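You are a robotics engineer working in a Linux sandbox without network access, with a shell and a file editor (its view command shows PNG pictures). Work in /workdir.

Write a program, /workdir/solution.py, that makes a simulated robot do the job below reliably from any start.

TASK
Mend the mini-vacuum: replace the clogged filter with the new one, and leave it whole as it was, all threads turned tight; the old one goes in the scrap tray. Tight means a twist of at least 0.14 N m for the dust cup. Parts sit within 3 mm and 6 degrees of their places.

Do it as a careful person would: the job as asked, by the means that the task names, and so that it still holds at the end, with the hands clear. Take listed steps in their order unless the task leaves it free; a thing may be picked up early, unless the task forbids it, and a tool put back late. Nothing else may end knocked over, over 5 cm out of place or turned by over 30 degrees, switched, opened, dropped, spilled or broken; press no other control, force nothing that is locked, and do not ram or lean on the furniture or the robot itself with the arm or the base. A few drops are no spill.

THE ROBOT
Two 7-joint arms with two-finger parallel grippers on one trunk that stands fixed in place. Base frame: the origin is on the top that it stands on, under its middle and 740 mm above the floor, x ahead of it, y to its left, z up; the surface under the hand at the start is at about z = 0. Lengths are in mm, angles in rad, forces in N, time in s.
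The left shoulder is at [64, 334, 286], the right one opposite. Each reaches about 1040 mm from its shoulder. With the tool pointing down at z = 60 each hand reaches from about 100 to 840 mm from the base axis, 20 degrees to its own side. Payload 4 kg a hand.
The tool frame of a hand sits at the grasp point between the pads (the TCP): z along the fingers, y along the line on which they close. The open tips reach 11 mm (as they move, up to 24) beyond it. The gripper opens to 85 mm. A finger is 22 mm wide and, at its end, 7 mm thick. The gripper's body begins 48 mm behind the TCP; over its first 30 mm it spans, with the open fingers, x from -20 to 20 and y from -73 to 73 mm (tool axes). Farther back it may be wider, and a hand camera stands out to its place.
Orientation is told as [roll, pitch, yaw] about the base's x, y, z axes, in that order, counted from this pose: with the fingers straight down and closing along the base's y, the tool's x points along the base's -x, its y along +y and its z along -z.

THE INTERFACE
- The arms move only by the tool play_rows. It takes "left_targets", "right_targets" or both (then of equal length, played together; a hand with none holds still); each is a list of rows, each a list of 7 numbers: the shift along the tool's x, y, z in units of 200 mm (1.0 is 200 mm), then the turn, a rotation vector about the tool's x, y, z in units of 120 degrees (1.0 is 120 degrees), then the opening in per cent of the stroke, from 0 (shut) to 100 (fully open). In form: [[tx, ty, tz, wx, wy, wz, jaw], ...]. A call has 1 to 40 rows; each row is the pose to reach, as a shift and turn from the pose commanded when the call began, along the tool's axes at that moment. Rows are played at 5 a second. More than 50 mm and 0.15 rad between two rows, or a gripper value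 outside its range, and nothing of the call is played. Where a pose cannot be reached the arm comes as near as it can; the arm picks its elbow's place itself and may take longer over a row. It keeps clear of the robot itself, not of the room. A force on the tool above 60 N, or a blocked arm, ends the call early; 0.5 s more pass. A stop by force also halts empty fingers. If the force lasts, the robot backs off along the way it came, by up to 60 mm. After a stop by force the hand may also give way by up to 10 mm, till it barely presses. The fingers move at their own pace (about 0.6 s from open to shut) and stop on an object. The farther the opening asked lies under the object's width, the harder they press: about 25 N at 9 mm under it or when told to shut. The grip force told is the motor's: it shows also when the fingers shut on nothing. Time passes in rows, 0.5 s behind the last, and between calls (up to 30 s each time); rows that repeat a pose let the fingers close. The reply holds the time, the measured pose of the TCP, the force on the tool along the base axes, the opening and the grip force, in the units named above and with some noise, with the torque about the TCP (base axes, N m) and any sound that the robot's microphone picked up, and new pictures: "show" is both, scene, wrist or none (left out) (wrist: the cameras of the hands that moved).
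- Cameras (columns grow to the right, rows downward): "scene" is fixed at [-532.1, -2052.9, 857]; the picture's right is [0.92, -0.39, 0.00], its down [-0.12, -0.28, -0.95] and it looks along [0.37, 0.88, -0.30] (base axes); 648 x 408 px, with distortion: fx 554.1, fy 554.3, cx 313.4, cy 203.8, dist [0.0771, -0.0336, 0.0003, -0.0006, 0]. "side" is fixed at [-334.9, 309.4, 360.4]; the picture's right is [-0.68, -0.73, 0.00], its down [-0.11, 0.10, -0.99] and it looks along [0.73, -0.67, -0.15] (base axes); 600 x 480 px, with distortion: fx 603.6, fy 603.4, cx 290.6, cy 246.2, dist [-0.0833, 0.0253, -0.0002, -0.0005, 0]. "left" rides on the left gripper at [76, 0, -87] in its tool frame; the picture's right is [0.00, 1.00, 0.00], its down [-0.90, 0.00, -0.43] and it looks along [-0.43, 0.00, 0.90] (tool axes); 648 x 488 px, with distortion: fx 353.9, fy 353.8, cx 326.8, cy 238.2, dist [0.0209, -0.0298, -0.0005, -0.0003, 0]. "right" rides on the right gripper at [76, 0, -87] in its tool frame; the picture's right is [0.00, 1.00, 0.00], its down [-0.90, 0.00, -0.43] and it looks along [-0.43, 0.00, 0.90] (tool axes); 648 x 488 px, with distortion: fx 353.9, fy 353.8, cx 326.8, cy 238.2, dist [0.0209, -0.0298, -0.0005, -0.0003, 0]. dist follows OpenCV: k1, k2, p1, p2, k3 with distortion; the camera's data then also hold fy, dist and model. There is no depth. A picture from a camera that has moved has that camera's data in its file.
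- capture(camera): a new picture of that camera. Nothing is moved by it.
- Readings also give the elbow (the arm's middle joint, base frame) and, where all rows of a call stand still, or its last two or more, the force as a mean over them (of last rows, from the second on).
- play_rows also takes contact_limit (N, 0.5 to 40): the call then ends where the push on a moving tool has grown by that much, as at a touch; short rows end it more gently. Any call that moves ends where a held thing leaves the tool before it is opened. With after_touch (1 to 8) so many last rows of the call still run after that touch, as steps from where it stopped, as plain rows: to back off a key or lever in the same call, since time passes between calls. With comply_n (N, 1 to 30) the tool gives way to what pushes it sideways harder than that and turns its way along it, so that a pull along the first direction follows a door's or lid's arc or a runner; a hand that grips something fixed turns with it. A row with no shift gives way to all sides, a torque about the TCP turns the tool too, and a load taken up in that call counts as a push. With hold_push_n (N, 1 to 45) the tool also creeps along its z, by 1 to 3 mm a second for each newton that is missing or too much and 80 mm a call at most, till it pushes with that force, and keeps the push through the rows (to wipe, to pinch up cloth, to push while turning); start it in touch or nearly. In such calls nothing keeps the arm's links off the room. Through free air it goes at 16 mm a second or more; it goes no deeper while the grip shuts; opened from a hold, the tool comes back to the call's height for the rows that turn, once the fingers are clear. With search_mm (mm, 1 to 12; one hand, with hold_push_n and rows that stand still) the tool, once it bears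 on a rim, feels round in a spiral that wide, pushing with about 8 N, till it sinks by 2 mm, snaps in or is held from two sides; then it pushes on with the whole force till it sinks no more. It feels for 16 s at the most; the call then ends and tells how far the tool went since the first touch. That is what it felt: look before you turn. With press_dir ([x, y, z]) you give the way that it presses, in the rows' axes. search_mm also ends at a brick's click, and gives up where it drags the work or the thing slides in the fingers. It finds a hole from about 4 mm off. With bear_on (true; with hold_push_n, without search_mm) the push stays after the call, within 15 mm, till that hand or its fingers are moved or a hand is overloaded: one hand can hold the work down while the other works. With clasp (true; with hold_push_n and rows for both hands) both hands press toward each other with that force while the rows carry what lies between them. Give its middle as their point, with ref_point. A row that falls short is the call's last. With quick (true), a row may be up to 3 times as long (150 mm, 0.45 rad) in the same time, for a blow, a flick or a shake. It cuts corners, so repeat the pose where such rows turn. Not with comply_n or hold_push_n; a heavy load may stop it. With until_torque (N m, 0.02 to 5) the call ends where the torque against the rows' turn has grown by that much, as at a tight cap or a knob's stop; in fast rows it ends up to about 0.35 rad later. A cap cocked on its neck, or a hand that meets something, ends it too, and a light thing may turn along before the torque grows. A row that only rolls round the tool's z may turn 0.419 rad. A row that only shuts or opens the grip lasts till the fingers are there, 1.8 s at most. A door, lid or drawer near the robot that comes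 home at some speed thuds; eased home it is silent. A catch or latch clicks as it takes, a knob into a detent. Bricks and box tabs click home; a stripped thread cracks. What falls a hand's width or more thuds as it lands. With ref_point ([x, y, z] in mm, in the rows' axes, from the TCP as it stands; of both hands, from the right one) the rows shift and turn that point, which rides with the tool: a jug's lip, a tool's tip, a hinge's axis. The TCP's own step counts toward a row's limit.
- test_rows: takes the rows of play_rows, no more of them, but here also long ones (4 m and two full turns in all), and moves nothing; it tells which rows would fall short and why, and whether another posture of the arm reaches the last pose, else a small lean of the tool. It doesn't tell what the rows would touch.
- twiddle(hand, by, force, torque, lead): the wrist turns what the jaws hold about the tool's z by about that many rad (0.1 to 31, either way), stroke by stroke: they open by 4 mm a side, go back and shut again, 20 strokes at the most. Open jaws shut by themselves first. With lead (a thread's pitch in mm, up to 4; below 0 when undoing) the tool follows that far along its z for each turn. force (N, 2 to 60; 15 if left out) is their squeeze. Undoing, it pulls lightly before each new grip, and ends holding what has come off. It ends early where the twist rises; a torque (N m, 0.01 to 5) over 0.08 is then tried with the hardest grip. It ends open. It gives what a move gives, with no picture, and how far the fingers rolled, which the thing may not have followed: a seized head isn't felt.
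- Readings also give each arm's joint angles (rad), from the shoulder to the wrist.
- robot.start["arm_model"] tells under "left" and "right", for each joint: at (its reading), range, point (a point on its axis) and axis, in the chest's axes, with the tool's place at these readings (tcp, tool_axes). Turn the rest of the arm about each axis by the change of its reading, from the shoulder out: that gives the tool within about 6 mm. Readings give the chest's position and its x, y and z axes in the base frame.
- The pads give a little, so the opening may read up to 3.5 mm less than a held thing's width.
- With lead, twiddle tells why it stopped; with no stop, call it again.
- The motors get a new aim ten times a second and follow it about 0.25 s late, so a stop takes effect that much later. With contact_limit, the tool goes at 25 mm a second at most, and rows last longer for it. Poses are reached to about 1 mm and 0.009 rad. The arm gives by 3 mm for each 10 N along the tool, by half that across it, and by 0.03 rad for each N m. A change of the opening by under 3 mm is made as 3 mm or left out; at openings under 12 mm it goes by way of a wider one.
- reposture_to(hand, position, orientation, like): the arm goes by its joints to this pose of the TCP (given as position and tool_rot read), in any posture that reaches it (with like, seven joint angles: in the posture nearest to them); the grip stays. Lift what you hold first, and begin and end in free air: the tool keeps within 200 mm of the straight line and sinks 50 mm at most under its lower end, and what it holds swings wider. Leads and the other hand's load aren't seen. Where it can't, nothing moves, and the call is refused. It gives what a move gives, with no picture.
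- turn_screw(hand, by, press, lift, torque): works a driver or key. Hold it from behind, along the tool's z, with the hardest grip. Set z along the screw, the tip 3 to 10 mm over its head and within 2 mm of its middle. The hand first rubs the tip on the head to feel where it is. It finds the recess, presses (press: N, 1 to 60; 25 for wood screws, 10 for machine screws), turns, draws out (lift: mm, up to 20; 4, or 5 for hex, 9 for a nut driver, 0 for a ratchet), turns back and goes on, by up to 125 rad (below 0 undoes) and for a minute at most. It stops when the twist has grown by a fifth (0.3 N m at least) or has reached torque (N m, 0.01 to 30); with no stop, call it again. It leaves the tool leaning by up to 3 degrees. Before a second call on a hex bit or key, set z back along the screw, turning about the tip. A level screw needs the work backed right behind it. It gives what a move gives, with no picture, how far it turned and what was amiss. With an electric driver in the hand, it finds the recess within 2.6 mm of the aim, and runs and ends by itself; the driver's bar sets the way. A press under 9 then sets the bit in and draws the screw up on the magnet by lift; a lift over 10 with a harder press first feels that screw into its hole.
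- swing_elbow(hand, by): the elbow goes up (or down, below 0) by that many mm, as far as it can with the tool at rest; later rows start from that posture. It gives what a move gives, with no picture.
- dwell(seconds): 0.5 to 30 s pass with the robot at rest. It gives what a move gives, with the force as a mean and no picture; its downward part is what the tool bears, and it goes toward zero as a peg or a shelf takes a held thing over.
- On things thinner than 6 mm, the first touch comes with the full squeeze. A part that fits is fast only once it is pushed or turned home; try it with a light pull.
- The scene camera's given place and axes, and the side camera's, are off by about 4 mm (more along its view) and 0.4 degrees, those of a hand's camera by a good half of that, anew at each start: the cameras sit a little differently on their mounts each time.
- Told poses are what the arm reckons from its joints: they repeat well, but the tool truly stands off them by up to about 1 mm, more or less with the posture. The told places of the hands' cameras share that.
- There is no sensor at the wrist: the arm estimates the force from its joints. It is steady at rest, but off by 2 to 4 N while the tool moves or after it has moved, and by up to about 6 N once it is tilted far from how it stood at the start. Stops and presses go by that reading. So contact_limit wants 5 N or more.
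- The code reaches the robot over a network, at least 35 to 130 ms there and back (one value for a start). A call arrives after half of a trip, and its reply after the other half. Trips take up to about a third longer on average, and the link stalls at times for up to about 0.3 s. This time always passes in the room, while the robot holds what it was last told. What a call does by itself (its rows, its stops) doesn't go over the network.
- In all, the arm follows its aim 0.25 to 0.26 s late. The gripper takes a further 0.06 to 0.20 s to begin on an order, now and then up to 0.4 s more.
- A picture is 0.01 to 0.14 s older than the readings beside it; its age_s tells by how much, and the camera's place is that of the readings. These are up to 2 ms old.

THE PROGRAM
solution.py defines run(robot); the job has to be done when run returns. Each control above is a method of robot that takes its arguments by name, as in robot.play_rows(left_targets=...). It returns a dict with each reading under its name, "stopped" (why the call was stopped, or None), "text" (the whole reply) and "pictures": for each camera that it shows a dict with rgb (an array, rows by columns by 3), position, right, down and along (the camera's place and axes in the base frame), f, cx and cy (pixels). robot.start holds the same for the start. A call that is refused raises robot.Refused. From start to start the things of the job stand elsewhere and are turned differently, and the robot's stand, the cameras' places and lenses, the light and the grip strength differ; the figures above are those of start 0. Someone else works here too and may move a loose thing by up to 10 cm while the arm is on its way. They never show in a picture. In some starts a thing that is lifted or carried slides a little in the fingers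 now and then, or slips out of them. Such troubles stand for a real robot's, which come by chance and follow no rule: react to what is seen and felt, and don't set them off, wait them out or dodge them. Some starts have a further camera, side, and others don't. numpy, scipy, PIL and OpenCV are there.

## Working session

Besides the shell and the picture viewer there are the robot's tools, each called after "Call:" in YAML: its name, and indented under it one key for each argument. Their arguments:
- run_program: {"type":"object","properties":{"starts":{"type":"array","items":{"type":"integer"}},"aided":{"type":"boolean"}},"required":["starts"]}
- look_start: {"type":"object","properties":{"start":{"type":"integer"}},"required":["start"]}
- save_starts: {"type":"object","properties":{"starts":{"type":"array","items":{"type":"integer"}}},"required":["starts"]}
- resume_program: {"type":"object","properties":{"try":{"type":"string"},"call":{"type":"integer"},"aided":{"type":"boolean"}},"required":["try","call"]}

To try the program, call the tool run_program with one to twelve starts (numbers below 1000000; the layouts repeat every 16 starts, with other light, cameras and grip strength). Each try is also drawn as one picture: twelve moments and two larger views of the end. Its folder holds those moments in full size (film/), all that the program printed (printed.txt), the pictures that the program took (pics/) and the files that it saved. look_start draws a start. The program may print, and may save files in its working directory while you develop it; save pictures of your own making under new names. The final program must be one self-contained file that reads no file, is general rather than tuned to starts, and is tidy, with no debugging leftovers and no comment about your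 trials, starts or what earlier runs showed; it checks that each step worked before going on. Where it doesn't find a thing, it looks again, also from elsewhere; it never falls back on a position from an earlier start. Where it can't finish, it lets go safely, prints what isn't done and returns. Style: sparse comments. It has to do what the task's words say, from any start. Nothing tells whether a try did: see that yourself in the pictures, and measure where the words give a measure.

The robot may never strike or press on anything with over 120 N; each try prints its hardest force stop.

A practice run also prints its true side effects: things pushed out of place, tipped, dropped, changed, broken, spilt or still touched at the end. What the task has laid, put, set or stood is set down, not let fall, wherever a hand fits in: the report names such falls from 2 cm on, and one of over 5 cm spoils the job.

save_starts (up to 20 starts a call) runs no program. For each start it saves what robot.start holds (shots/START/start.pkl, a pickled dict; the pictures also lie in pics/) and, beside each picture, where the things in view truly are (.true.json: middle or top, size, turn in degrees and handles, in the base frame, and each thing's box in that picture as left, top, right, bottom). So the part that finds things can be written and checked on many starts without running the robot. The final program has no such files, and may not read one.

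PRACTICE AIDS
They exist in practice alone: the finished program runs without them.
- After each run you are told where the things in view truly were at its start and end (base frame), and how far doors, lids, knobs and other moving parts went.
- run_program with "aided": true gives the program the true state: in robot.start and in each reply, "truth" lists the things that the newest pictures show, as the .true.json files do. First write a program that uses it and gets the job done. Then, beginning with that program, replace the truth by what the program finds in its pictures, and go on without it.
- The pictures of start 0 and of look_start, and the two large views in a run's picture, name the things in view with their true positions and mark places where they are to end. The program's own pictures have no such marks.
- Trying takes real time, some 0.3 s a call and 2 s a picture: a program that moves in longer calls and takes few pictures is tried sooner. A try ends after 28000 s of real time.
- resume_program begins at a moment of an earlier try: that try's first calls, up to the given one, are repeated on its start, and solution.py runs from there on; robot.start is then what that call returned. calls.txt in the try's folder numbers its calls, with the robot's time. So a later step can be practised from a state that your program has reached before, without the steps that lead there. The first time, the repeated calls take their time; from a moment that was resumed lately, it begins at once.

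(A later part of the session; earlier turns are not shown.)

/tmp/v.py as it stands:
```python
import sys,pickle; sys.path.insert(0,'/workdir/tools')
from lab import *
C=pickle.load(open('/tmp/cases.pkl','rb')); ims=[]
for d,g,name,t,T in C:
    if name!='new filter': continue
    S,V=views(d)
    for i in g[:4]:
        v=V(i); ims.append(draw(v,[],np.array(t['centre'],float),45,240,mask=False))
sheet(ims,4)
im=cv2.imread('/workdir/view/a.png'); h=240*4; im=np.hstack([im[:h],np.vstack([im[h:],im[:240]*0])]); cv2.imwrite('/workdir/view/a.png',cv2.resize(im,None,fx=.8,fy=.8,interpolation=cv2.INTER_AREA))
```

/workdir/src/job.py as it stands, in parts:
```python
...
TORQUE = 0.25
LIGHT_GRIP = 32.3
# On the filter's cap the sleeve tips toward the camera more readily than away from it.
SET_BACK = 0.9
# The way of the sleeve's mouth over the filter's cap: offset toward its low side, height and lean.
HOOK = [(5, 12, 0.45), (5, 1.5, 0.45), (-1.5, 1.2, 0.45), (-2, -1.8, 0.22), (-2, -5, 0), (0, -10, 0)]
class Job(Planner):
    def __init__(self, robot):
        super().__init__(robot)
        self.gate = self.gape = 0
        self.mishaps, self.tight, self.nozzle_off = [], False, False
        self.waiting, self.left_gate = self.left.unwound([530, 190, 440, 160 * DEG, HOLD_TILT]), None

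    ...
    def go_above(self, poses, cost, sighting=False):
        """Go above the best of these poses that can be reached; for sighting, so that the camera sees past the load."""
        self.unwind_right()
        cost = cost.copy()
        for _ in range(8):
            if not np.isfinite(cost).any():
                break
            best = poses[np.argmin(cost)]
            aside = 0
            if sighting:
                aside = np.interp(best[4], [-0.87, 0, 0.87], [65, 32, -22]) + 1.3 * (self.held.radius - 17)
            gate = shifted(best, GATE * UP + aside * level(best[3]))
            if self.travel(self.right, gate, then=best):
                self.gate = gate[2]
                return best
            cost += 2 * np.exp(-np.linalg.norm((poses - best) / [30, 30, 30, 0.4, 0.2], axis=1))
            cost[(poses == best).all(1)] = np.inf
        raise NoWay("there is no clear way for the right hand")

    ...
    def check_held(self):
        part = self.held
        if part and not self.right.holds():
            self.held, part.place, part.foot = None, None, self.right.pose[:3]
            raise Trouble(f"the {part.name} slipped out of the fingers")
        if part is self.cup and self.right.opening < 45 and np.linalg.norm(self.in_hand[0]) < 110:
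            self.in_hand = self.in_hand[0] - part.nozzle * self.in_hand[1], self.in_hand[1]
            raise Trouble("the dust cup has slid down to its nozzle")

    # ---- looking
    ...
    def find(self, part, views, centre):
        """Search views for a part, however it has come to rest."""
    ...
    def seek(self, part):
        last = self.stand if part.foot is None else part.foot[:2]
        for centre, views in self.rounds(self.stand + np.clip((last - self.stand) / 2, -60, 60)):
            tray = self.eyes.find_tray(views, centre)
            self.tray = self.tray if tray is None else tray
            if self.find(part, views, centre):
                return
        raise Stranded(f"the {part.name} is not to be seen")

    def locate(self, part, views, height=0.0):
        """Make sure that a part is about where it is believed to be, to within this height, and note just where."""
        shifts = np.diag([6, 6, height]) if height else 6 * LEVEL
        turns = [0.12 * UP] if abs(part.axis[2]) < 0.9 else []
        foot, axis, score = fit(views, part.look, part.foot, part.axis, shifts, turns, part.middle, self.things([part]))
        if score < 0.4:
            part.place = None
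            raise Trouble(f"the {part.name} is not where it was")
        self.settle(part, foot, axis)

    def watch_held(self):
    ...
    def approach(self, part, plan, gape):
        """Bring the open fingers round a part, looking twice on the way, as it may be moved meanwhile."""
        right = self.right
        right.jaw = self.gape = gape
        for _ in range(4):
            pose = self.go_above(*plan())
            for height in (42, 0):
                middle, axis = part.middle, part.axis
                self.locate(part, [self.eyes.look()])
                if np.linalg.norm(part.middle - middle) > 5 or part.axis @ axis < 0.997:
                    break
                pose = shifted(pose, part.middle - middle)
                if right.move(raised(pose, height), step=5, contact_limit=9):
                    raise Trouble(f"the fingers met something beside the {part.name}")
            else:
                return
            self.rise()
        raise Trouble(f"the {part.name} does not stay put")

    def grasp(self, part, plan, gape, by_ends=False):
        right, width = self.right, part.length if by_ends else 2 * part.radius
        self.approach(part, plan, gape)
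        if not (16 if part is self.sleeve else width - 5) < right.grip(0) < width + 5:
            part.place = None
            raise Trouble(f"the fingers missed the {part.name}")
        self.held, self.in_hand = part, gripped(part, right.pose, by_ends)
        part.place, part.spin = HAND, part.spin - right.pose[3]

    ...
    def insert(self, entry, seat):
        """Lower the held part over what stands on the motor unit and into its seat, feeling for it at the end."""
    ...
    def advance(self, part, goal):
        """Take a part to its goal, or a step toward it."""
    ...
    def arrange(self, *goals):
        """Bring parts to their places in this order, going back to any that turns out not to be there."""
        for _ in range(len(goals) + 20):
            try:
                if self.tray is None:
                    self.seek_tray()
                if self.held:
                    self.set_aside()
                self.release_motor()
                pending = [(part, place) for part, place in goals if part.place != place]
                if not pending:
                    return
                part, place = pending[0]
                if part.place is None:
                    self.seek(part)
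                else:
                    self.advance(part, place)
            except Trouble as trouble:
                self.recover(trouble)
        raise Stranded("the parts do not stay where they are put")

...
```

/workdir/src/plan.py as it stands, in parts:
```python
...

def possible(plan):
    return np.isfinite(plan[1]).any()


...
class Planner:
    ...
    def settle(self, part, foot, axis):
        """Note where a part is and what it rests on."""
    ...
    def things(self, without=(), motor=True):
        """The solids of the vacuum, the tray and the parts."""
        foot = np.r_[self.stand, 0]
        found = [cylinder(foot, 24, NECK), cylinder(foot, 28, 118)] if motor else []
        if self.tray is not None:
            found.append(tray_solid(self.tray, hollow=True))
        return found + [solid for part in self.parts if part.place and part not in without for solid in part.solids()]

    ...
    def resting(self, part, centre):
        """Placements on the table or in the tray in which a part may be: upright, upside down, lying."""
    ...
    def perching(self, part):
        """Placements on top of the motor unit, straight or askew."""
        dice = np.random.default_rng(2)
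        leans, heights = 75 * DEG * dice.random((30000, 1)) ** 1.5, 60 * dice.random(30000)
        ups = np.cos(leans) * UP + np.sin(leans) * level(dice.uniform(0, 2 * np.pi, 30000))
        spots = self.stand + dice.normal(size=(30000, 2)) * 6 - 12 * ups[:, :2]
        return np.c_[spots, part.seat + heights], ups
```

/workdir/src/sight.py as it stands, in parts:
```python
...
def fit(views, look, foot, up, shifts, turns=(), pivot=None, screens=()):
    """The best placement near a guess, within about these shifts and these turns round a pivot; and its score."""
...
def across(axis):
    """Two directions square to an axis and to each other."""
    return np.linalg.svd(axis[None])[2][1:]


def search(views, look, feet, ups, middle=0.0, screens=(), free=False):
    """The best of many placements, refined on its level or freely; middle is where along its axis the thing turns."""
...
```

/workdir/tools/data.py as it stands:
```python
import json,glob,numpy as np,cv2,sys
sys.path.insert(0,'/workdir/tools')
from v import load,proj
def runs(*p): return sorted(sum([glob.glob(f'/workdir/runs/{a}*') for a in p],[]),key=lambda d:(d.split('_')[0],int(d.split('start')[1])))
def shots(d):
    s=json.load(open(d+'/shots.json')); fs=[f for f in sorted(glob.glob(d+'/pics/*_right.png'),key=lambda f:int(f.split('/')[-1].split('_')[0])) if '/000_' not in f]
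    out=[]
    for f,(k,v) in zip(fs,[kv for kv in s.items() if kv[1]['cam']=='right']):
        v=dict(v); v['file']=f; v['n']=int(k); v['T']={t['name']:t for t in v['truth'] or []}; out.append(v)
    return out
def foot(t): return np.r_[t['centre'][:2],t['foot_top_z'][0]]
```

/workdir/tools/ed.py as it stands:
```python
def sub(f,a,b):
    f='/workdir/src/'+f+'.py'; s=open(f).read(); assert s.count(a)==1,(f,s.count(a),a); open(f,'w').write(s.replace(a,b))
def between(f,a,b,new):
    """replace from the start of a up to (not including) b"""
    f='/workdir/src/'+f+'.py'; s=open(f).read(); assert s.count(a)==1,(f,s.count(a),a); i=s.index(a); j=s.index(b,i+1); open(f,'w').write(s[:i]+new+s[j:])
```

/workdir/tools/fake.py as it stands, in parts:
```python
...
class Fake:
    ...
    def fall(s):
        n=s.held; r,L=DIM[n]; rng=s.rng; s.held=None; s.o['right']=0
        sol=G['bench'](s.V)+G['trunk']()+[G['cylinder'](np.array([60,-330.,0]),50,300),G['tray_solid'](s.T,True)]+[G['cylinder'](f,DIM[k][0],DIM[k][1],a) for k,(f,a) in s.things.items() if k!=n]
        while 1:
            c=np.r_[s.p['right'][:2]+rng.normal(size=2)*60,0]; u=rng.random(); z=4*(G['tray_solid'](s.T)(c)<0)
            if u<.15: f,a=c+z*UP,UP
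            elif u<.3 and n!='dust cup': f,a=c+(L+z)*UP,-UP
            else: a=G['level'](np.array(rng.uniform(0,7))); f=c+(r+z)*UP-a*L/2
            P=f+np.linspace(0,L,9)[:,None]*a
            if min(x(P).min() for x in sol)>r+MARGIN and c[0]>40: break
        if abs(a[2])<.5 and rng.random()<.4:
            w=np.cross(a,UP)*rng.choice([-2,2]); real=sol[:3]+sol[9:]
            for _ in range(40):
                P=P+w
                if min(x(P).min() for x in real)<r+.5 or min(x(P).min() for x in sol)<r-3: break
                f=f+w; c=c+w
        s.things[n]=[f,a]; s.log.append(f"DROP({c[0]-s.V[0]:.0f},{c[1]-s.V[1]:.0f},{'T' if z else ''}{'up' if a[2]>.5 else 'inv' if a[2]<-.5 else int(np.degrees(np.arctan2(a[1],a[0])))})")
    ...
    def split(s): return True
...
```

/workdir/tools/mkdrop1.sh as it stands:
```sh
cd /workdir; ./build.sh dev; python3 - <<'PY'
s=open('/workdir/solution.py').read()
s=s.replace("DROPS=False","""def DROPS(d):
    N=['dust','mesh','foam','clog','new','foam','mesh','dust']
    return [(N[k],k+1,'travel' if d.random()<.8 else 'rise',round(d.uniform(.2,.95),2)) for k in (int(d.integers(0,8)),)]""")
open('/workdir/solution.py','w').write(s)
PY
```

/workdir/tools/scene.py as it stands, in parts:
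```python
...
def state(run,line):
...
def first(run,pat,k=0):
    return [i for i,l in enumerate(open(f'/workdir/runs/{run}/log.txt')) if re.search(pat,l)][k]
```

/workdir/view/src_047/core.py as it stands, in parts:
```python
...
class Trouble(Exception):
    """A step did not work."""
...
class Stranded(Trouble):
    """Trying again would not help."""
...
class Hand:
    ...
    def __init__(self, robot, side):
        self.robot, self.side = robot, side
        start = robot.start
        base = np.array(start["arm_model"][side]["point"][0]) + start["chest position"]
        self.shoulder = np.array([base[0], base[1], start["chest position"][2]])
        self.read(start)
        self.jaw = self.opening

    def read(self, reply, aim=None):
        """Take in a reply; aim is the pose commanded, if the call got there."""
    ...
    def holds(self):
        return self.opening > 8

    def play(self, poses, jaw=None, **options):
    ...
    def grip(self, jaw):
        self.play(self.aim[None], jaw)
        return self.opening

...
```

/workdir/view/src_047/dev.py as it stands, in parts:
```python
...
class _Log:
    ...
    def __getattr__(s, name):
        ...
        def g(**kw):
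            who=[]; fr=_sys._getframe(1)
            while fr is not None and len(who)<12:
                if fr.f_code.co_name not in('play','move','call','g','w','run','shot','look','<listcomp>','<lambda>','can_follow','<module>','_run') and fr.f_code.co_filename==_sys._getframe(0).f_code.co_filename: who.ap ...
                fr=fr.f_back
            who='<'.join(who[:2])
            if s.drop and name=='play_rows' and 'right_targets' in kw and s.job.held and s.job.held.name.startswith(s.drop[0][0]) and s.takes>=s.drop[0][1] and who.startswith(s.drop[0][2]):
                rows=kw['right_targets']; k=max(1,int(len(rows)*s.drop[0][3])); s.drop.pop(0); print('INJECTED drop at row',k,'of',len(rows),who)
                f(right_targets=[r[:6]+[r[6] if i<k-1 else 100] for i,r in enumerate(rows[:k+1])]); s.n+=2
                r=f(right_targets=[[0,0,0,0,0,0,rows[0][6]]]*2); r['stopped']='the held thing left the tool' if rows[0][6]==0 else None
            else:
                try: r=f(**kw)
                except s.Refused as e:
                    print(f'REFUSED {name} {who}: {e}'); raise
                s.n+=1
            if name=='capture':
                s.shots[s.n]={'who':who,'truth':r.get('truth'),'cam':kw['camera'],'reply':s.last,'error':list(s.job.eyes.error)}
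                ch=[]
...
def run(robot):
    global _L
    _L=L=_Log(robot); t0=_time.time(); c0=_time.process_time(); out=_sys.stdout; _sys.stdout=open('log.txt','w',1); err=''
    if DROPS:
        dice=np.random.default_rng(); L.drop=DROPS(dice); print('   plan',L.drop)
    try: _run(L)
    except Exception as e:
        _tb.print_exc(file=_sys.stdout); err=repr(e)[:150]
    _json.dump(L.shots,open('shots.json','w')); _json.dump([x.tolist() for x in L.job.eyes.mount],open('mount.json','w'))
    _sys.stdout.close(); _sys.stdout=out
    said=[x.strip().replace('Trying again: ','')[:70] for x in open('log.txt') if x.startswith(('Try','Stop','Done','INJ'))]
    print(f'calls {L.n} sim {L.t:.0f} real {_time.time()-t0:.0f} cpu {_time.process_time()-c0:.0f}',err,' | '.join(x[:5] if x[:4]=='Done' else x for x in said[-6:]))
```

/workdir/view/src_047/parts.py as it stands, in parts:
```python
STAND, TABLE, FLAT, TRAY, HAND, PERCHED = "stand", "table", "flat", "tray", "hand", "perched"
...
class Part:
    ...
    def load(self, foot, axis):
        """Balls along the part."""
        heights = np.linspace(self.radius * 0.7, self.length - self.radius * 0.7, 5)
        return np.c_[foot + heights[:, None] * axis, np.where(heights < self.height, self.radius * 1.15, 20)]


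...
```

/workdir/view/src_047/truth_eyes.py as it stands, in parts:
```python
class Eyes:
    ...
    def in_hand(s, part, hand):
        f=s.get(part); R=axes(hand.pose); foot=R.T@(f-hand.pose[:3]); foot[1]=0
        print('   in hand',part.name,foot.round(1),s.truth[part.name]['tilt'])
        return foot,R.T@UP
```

```bash
cd /workdir && grep -n "mesh shroud \[" runs/047_start421/log.txt | cut -c1-160 | head; sed -n 160,208p runs/047_start421/log.txt | cut -c1-170
```

```text
70:68 PIC#14 watch_held<lift mesh shroud [280, -200, 233] y-90 t0
73:71 PIC#15 watch_held<put mesh shroud [402, -118, 114] y-47 t0
80:76 PIC#16 put<advance mesh shroud [402, -119, 30] y-48 t0
156:140 PIC#34 approach<grasp mesh shroud [392, -166, 30] y-48 t0
178:160 PIC#39 watch_held<put new filter [332, -119, 99] y73 t89; mesh shroud [386, -194, 30] y-48 t0
197:175 PIC#43 watch_held<lift new filter [333, -118, 98] y73 t90; mesh shroud [395, -197, 30] y-49 t0
207:183 PIC#45 put<advance new filter [444, -159, 30] y83 t0; mesh shroud [392, -201, 30] y-52 t0
290:251 PIC#63 watch_held<lift mesh shroud [391, -201, 116] y-52 t0
293:254 PIC#64 watch_held<fit_on mesh shroud [267, -207, 233] y-130 t1
305:262 PIC#65 fit_on<advance mesh shroud [280, -201, 148] y-130 t0
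143 t284 R  travel<go_above p[92.7 -45.1 111.8] r[0.01 -0.36 -2.61] F[0.3 0.7 2.1] o44.6 ff0.1 q7 -1.0
144 PIC#35 approach<grasp 
   locate new filter 0.47 table at[57.7 -88.4 13.0] ax[0.61 0.79 0.00] err[2.9 3.4 0.0] t90
146 t288 R  travel<unwind p[289.7 -251.3 380.7] r[-0.00 0.00 -2.81] F[0.2 0.9 -0.2] o44.6 ff0.1 q7 0.1
147 t290 R reposture_to reposture<unwind p[290.4 -250.2 379.4] r[-0.00 0.00 -2.81] F[1.5 -0.2 1.8] o44.6 ff0.1 q7 0.0
149 t294 R  travel<go_above p[87.2 -52.7 110.6] r[0.00 -0.35 -2.54] F[1.0 -0.6 1.9] o44.6 ff0.0 q7 -0.7
150 PIC#36 approach<grasp 
   locate new filter 0.52 table at[55.6 -91.7 13.0] ax[0.60 0.80 0.00] err[0.7 0.2 0.0] t90
151 t297 R  approach<grasp p[86.3 -54.4 69.3] r[0.00 -0.35 -2.54] F[0.9 -1.0 2.6] o44.6 ff0.0 q7 -0.7
152 PIC#37 approach<grasp 
   locate new filter 0.52 table at[55.9 -91.5 13.0] ax[0.60 0.80 0.00] err[0.9 0.4 0.0] t90
153 t300 R  approach<grasp p[86.2 -55.0 27.5] r[0.00 -0.35 -2.54] F[-0.2 -0.2 4.6] o44.6 ff0.0 q7 -0.7
154 t301 R  grip<grasp p[87.1 -54.3 27.7] r[0.00 -0.35 -2.54] F[0.0 -0.5 2.9] o25.7 ff22.6 q7 -0.7
155 t302 R  comes_free<lift p[87.0 -54.4 42.9] r[0.00 -0.35 -2.54] F[0.1 -1.2 0.3] o25.7 ff22.8 q7 -0.7
156 t304 R  rise<lift p[86.4 -54.5 112.6] r[0.00 -0.35 -2.53] F[0.9 0.1 0.3] o25.7 ff22.7 q7 -0.7
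157 PIC#38 watch_held<lift new filter [74, -63, 98] y126 t91
   held new filter 0.46 0.53 0.49 0.45 in[-36.9 -0.5 27.9] slant-71.0 hand at[49.8 -79.3 99.0] ax[0.82 0.57 -0.02] err[0.4 0.8 0.5] t91
159 t309 R  travel<go_above p[346.3 -122.7 113.5] r[0.00 -0.33 2.83] F[-0.1 -0.7 1.7] o25.7 ff22.9 q7 -0.6
160 PIC#39 watch_held<put new filter [332, -119, 99] y73 t89; mesh shroud [386, -194, 30] y-48 t0
   held new filter 0.50 0.50 0.50 0.50 in[-37.0 -0.3 28.2] slant-71.0 hand at[304.4 -108.7 98.9] ax[0.95 -0.31 0.00] err[0.9 1.0 -0.1] t89
161 t314 R  lower<put p[346.6 -122.7 39.6] r[0.00 -0.33 2.83] F[-0.1 -2.2 3.3] o25.7 ff22.9 q7 -0.6
162 t317 R  lower<put p[346.5 -123.0 27.1] r[0.00 -0.34 2.83] F[0.7 0.3 3.0] o25.7 ff23.4 q7 -0.6 stopped in row 9 (right hand): TOUCH
   lower True off 0.3 -0.3 -0.5
163 t318 R  grip<let_go p[346.5 -123.0 27.1] r[0.00 -0.34 2.83] F[1.0 0.5 2.3] o44.6 ff0.1 q7 -0.6
164 t320 R  rise<let_go p[346.1 -123.1 112.6] r[-0.00 -0.33 2.83] F[0.3 -0.8 0.9] o44.6 ff0.1 q7 -0.6
165 PIC#40 put<advance new filter [332, -119, 13] y73 t90
   locate new filter 0.51 table at[305.0 -110.1 13.0] ax[0.95 -0.30 -0.00] err[1.6 0.0 -0.0] t90
167 t323 R  travel<go_above p[349.9 -124.3 112.6] r[0.00 -0.69 2.84] F[1.3 -1.4 3.3] o44.6 ff0.1 q7 -0.5
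168 PIC#41 approach<grasp 
   locate new filter 0.50 table at[304.9 -110.2 13.0] ax[0.95 -0.30 -0.00] err[1.5 -0.1 -0.0] t90
169 t326 R  approach<grasp p[350.7 -124.1 68.8] r[0.00 -0.69 2.83] F[1.5 -1.1 3.9] o44.6 ff0.1 q7 -0.5
170 PIC#42 approach<grasp 
   locate new filter 0.42 table at[305.2 -110.1 13.0] ax[0.95 -0.30 -0.00] err[1.8 -0.0 -0.0] t90
171 t329 R  approach<grasp p[351.2 -124.6 26.7] r[0.00 -0.69 2.83] F[0.5 0.9 2.3] o44.6 ff0.1 q7 -0.4
172 t330 R  grip<grasp p[351.5 -123.8 26.5] r[0.01 -0.69 2.84] F[0.6 -0.9 2.7] o25.7 ff23.3 q7 -0.4
173 t331 R  comes_free<lift p[351.1 -124.1 41.6] r[0.01 -0.69 2.84] F[0.6 -0.8 1.8] o25.7 ff22.7 q7 -0.5
174 t333 R  rise<lift p[351.2 -123.8 111.3] r[0.00 -0.70 2.84] F[0.0 -0.7 1.8] o25.7 ff22.9 q7 -0.5
175 PIC#43 watch_held<lift new filter [333, -118, 98] y73 t90; mesh shroud [395, -197, 30] y-49 t0
   held new filter 0.27 0.28 0.17 0.25 in[-29.0 -0.1 41.0] slant-51.1 hand at[304.9 -109.3 98.5] ax[0.95 -0.30 -0.02] err[0.5 -0.2 -0.0] t90
177 t339 R  travel<go_above p[431.0 -155.7 133.4] r[0.01 0.89 2.83] F[-0.6 0.7 3.2] o25.7 ff23.3 q7 -2.9
178 PIC#44 watch_held<put new filter [444, -160, 115] y83 t1
   held new filter 0.79 0.80 in[-29.0 -0.2 42.5] slant-50.2 hand at[445.1 -160.3 84.1] ax[-0.01 0.01 1.00] err[0.7 -0.0 -0.9] t1
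179 t343 R  lower<put p[432.2 -155.9 61.7] r[-0.00 0.88 2.83] F[0.1 0.2 1.2] o25.7 ff22.9 q7 -3.1
180 t344 R  lower<put p[431.6 -155.8 55.6] r[0.01 0.88 2.83] F[0.3 -1.2 2.7] o25.7 ff22.5 q7 -3.0 stopped in row 6 (right hand): TOUCH
   lower True off 0.3 0.0 6.1
181 t346 R  grip<let_go p[431.5 -155.8 55.7] r[-0.01 0.88 2.82] F[0.6 0.1 1.7] o44.6 ff0.0 q7 -3.1
182 t348 R  rise<let_go p[431.1 -156.2 133.4] r[-0.01 0.88 2.82] F[1.3 0.1 -0.4] o44.6 ff0.1 q7 -2.9
183 PIC#45 put<advance new filter [444, -159, 30] y83 t0; mesh shroud [392, -201, 30] y-52 t0
   locate new filter 0.72 table at[444.5 -159.3 0.0] err[0.5 -0.3 0.0] t0
```

```bash
cd /workdir && cat > /tmp/mv.py <<'PY'
import sys; sys.path.insert(0,'/workdir/tools')
from data import *
import os
for d in runs('026','033','038','039','040','043','046','047'):
    if not os.path.exists(d+'/shots.json'): continue
    S=shots(d); last={}; out=[]
    for i,s in enumerate(S):
        for n,t in s['T'].items():
            if 'centre' not in t or n in('crevice nozzle',) or 'cloth' in n: continue
            c=np.array(t['centre']); o=last.get(n); last[n]=(c,i,t.get('tilt',0))
            if o is not None and abs(c[2]-o[0][2])<2 and c[2]<70 and t.get('tilt',0)<3 and o[2]<3 and np.linalg.norm(c-o[0])>12:
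                out.append(f"{n} {o[0][:2].astype(int)}->{c[:2].astype(int)} pics {o[1]}-{i} {s['who']} tcp{np.array(s['reply']['right_position']).astype(int)}")
    if out: print(d[14:],' ; '.join(out))
PY
python3 /tmp/mv.py | cut -c1-330 | head -40
```

```text
026_start0 mesh shroud [ 348 -118]->[ 371 -167] pics 32-33 grasp<advance tcp[ 345 -117  126] ; mesh shroud [ 371 -167]->[ 380 -187] pics 33-34 overview<rounds tcp[ 209 -141  379]
038_start204 mesh shroud [ 467 -145]->[ 462 -232] pics 38-39 approach<grasp tcp[ 467 -144   84]
039_start226 clogged filter [ 230 -347]->[ 227 -365] pics 50-52 overview<rounds tcp[ 194 -198  379] ; scrap tray [ 229 -348]->[ 225 -371] pics 51-52 overview<rounds tcp[ 194 -198  379]
040_start248 mesh shroud [ 325 -104]->[277 -85] pics 37-38 approach<grasp tcp[ 324 -103  126]
043_start254 foam sleeve [ 365 -243]->[ 355 -193] pics 32-33 approach<grasp tcp[ 365 -243   79]
046_start401 dust cup [ 416 -244]->[ 347 -292] pics 69-70 approach<grasp tcp[ 416 -243  127]
046_start406 mesh shroud [ 452 -117]->[ 409 -107] pics 39-40 approach<grasp tcp[ 452 -116  126] ; mesh shroud [ 409 -107]->[369 -98] pics 40-41 overview<rounds tcp[ 314 -128  379]
046_start407 foam sleeve [ 416 -204]->[ 444 -295] pics 34-35 approach<grasp tcp[ 415 -203   80]
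047_start419 mesh shroud [ 352 -117]->[ 405 -124] pics 21-27 approach<grasp tcp[ 154 -142  135]
047_start421 mesh shroud [ 402 -119]->[ 392 -166] pics 33-34 approach<grasp tcp[ 402 -119  125] ; mesh shroud [ 392 -166]->[ 386 -194] pics 34-39 watch_held<put tcp[ 346 -122  113]
047_start430 scrap tray [ 254 -326]->[ 245 -334] pics 46-47 watch_held<lift tcp[ 364 -318  121]
```

```bash
cd /workdir && python3 - <<'PY'
import sys; sys.path.insert(0,'tools')
from ed import *
# lost parts first, and a review of the others
sub('job','''                pending = [(part, place) for part, place in goals if part.place != place]
                if not pending:
                    return
                part, place = pending[0]
                if part.place is None:
                    self.seek(part)
                else:
                    self.advance(part, place)
''','''                lost = [part for part in self.parts if part.place is None]
                pending = [(part, place) for part, place in goals if part.place != place]
                if lost:
                    self.seek(lost[0])
                elif pending:
                    self.advance(*pending[0])
                else:
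                    return
''')
sub('job','''            self.tray = self.tray if tray is None else tray
            if self.find(part, views, centre):
                return
        raise Stranded(f"the {part.name} is not to be seen")
''','''            self.tray = self.tray if tray is None else tray
            self.review(views, centre)
            if self.find(part, views, centre):
                return
        raise Stranded(f"the {part.name} is not to be seen")

    def review(self, views, centre):
        """Follow up parts that have been knocked or moved aside."""
        for part, place in [(part, part.place) for part in self.parts if part.place in (TABLE, TRAY)]:
            try:
                self.locate(part, views)
            except Trouble:
                if not self.find(part, views, centre):
                    part.place = place
''')
sub('job','''                    raise Trouble(f"the fingers met something beside the {part.name}")
''','''                    self.bumps.append(pose)
                    part.place = STAND if part.place == STAND else None
                    raise Trouble(f"the fingers met something beside the {part.name}")
''')
sub('job','''        cost = cost.copy()
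        for _ in range(8):''','''        cost = cost + sum(6 * nearness(poses, pose) for pose in self.bumps)
        for _ in range(8):''')
sub('job','''            cost += 2 * np.exp(-np.linalg.norm((poses - best) / [30, 30, 30, 0.4, 0.2], axis=1))
''','''            cost += 2 * nearness(poses, best)
''')
sub('job','''        self.mishaps, self.tight, self.nozzle_off = [], False, False
''','''        self.mishaps, self.bumps, self.tight, self.nozzle_off = [], [], False, False
''')
sub('plan','''def possible(plan):''','''def nearness(poses, pose):
    return np.exp(-np.linalg.norm((poses - pose) / [30, 30, 30, 0.4, 0.2], axis=1))


def possible(plan):''')
# the cup's grip stops short of the nozzle
sub('job','''        if part is self.cup and self.right.opening < 45 and np.linalg.norm(self.in_hand[0]) < 110:
            self.in_hand = self.in_hand[0] - part.nozzle * self.in_hand[1], self.in_hand[1]
            raise Trouble("the dust cup has slid down to its nozzle")
''','')
sub('job','''        if not (16 if part is self.sleeve else width - 5) < right.grip(0) < width + 5:''','''        right.shut = CUP_GRIP if part is self.cup else 0
        if not (16 if part is self.sleeve else width - 5) < right.grip(right.shut) < width + 5:''')
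sub('job','''                right.grip(0)
                cup.spin += begin''','''                right.grip(CUP_GRIP)
                cup.spin += begin''')
sub('job','''LIGHT_GRIP = 32.3
''','''LIGHT_GRIP = 32.3
# Fingers that shut further would catch a slipping cup by its nozzle and pull that off.
CUP_GRIP = 39.0
''')
sub('core','''        self.jaw = self.opening

''','''        self.jaw, self.shut = self.opening, 0.0

''')
sub('core','''        return self.opening > 8
''','''        return self.opening > self.shut + 8
''')
PY
grep -n "holds\|shut" src/core.py src/job.py src/plan.py | head -20; sed -i "s/n=s.held; r,L=DIM\[n\]; rng=s.rng; s.held=None; s.o\['right'\]=0/n=s.held; r,L=DIM[n]; rng=s.rng; s.held=None; s.o['right']=0/" tools/fake.py; python3 tools/fake.py 0 5 | cut -c1-400
```

```text
src/core.py:123:        self.jaw, self.shut = self.opening, 0.0
src/core.py:190:    def holds(self):
src/core.py:191:        return self.opening > self.shut + 8
src/core.py:201:            if stop and not ("left the tool" in stop and self.holds()):
src/job.py:9:# Fingers that shut further would catch a slipping cup by its nozzle and pull that off.
src/job.py:80:        if part and not self.right.holds():
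src/job.py:275:        right.shut = CUP_GRIP if part is self.cup else 0
src/job.py:276:        if not (16 if part is self.sleeve else width - 5) < right.grip(right.shut) < width + 5:
src/plan.py:147:            shut = part.length if by_ends else SQUASHED if part is self.sleeve else 2 * part.radius
src/plan.py:148:            cost[clearance(self.right, poses, shut, solids, floor=-np.inf) < 0] = np.inf
0 [230.0, -200.0] 5s T346  t:dus66 p:dus12 t:dus63 p:dus(136,-44)144 t:mes-144 p:mes(122,82)-108 t:foa-144/10 p:foa(-88,82)-108/10 t:clo-144/10 p:clo(44,-144)168/10 t:new(-86,-163)162/40 p:new-144/40 t:foa(-88,82)-108/10 p:foa-144/10 t:mes(122,82)-114 p:mes-144 t:dus(136,-44)-162 p:dus-9 t:dus6 p:dus63 t:dus-48 
5 [280.0, -200.0] 5s T353  t:dus60 p:dus5 t:dus56 p:dus(136,-44)144 t:mes-150 p:mes(122,82)-108 t:foa-150 p:foa(-60,96)-90 t:clo-150 p:clo(97,-164)-144 t:new(-115,-36)-90/30 p:new-156/30 t:foa(-60,96)-102 p:foa-150 t:mes(122,82)-114 p:mes-150 t:dus(136,-44)-168 p:dus-21 t:dus-0 p:dus56 t:dus-56 
```

```bash
cd /workdir && cat > /tmp/ask.py <<'PY'
import sys,pickle; sys.path.insert(0,'/workdir/tools')
from scene import *
C=pickle.load(open('/tmp/cases.pkl','rb'))
for d,g,name,t,T in C:
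    if t['centre'][2]>100 or min(abs(t['tilt']-90),180-t['tilt'])<4: continue
    run=d.split('/')[-1]; line=first(run,f'PIC#{g[-1]} '); J,S,V,pic=state(run,line+1)
    vs=[V(i) for i in g]; p=[p for p in J.parts if p.name==name][0]; p.place=None
    centre=np.mean([v.tcp[:2] for v in vs],0); sc=J.things([p]); print(run,name,t['centre'],t['tilt'],T.get('crevice nozzle',{}).get('centre'))
    for feet,ups in list(J.resting(p,centre))[2:]:
        f,a,s=search(vs,p.look,feet,ups,p.length/2,sc); m=f+a*p.length/2
        print('  ',f'{s:.2f}',f+a*(50 if p.nozzle else p.height/2)-t['centre'],a)
        for R,turn in((6,.25),(12,.45)):
            f2,a2,s2=fit(vs,p.look,f,a,R*np.eye(3),turn*across(a),m,sc); print('     ',R,f'{s2:.2f}',f2+a2*(50 if p.nozzle else p.height/2)-t['centre'],np.degrees(np.arccos(a2[2])).round())
PY
python3 /tmp/ask.py
```

```text
039_start228 foam sleeve [352.0, -66.0, 23.0] 107 [404.0, -313.0, 109.0]
   0.70 [ 1.79  3.54 -5.5 ] [0.36 0.93 0.  ]
      6 0.98 [ 0.47  0.71 -1.39] 75.0
      12 0.98 [ 0.29  0.72 -1.06] 74.0
039_start230 dust cup [464.0, -439.0, 30.0] 95 [433.0, -389.0, 25.0]
   0.67 [ 0.91  0.78 -2.  ] [-0.53  0.85  0.  ]
      6 0.73 [ 1.43 -1.67 -0.63] 94.0
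      12 0.73 [ 1.48 -1.87 -1.13] 94.0
045_start204 foam sleeve [405.0, -194.0, 21.0] 79 [452.0, -340.0, 109.0]
   0.92 [ 2.08  0.38 -3.5 ] [-0.97 -0.25  0.  ]
      6 1.00 [ 1.08  0.57 -0.96] 84.0
      12 1.00 [ 1.36  0.53 -1.03] 84.0
046_start407 dust cup [366.0, -398.0, 39.0] 116 [406.0, -365.0, 13.0]
   0.35 [  0.94  -1.33 -11.  ] [0.67 0.74 0.  ]
      6 0.59 [-2.01 -2.2  -5.52] 114.0
      12 0.64 [-2.34 -1.92 -3.08] 117.0
046_start408 clogged filter [249.0, -250.0, 31.0] 21 [381.0, -355.0, 109.0]
   0.30 [  1.23  -6.2  -18.  ] [0.05 1.   0.  ]
      6 0.32 [  1.5   -5.9  -17.15] 81.0
      12 0.32 [  1.57  -5.64 -17.  ] 81.0
047_start416 dust cup [283.0, -365.0, 41.0] 115 [258.0, -319.0, 17.0]
   0.29 [-4.83  4.53 -9.  ] [ 0.35 -0.94  0.  ]
      6 0.29 [-4.98  4.82 -9.21] 91.0
      12 0.29 [-4.95  4.65 -9.13] 90.0
```

```bash
cd /workdir && python3 - <<'PY'
import sys; sys.path.insert(0,'tools')
from ed import *
between('job','''    def find(self, part, views, centre):''','''    def seek(self, part):''','''    def find(self, part, views, centre):
        """Search views for a part, however it has come to rest."""
        screens, found = self.things([part]), []
        for feet, ups in self.resting(part, centre):
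            foot, axis, score = search(views, part.look, feet, ups, part.length / 2, screens)
            found.append((foot, axis, score))
            if part.foot is None and score > 0.62:
                break
            if 0.25 < score < 0.85:
                middle = foot + part.length / 2 * axis
                askew = fit(views, part.look, foot, axis, 10 * np.eye(3), 0.4 * across(axis), middle, screens)
                if askew[2] > score + 0.1:
                    found.append(askew)
        else:
            found.append(search(views, part.look, *self.perching(part), part.length / 2, screens, free=True))
        foot, axis, score = max(found, key=lambda placement: placement[2])
        if score > 0.42:
            self.settle(part, foot, axis)
        return score > 0.42

''')
PY
export OMP_NUM_THREADS=1; (python3 tools/findbench.py 0 2 > /tmp/fb0.txt 2>&1 &  python3 tools/findbench.py 1 2 > /tmp/fb1.txt 2>&1; wait); cat /tmp/fb0.txt /tmp/fb1.txt | sort -k3,3 -k1,1 > /tmp/fb_2.txt; diff <(cut -d' ' -f1-3,8- /tmp/fb_1.txt) <(cut -d' ' -f1-3,8- /tmp/fb_2.txt) | grep '^[<>]' | head -40
```

```text
< 045270 68 clog True err 1.3 tilt 60/60 dyaw -33 close 0.86
> 045270 68 clog True err 1.2 tilt 60/60 dyaw -33 close 0.87
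< 046408 25 clog True err 0.8 tilt 18/21 dyaw -78
< 046409 24 clog True err 1.1 tilt 63/63 dyaw -143 close 0.87
> 046408 25 clog True err 0.4 tilt 19/21 dyaw -85
> 046409 24 clog True err 1.1 tilt 63/63 dyaw -142 close 0.85
< 046407 55 dust False 
> 046407 55 dust True err 4.0 tilt 117/116 dyaw 12
< 039228 41 foam True err 6.8 tilt 90/107 dyaw -179 close 0.72
> 039228 41 foam True err 2.0 tilt 74/107 dyaw -177 close 0.86
< 045253 51 foam True err 1.7 tilt 44/45 dyaw -157 close 1.06
> 045253 51 foam True err 1.6 tilt 45/45 dyaw -157 close 1.08
< 039229 32 new 0.23 True err 1.6 tilt 90/91 dyaw 0 close 0.67
< 039230 32 new 0.21 True err 0.8 tilt 90/90 dyaw -0
< 046401 40 new 0.40 False 
< 046404 32 new 0.24 True err 1.3 tilt 90/90 dyaw 179
< 046405 32 new 0.22 True err 1.1 tilt 90/90 dyaw -180 close 0.06
< 047421 30 new 0.22 True err 12.7 tilt 90/90 dyaw 179 close 0.04
< 047422 30 new 0.20 True err 1.0 tilt 90/90 dyaw -179 close 0.70
> 039229 32 new 0.24 True err 1.6 tilt 90/91 dyaw 0 close 0.67
> 039230 32 new 0.23 True err 0.8 tilt 90/90 dyaw -0
> 046401 40 new 0.76 True err 0.8 tilt 62/61 dyaw -162
> 046404 32 new 0.21 True err 1.3 tilt 90/90 dyaw 179
> 046405 32 new 0.20 True err 1.1 tilt 90/90 dyaw -180 close 0.06
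> 047421 30 new 0.23 True err 12.7 tilt 90/90 dyaw 179 close 0.04
> 047422 30 new 0.24 True err 1.0 tilt 90/90 dyaw -179 close 0.70
```

```bash
cd /workdir && sed -i "s/r\['stopped'\]='the held thing left the tool' if rows\[0\]\[6\]==0 else None/r['stopped']='the held thing left the tool'/" src/dev.py && sed -i "s/for x in said\[-6:\]))/for x in [x for x in said[:-5] if x[:3]=='INJ']+said[-5:]))/" src/dev.py && bash tools/mkdrop1.sh
```

```text
1795 ../solution.py
```

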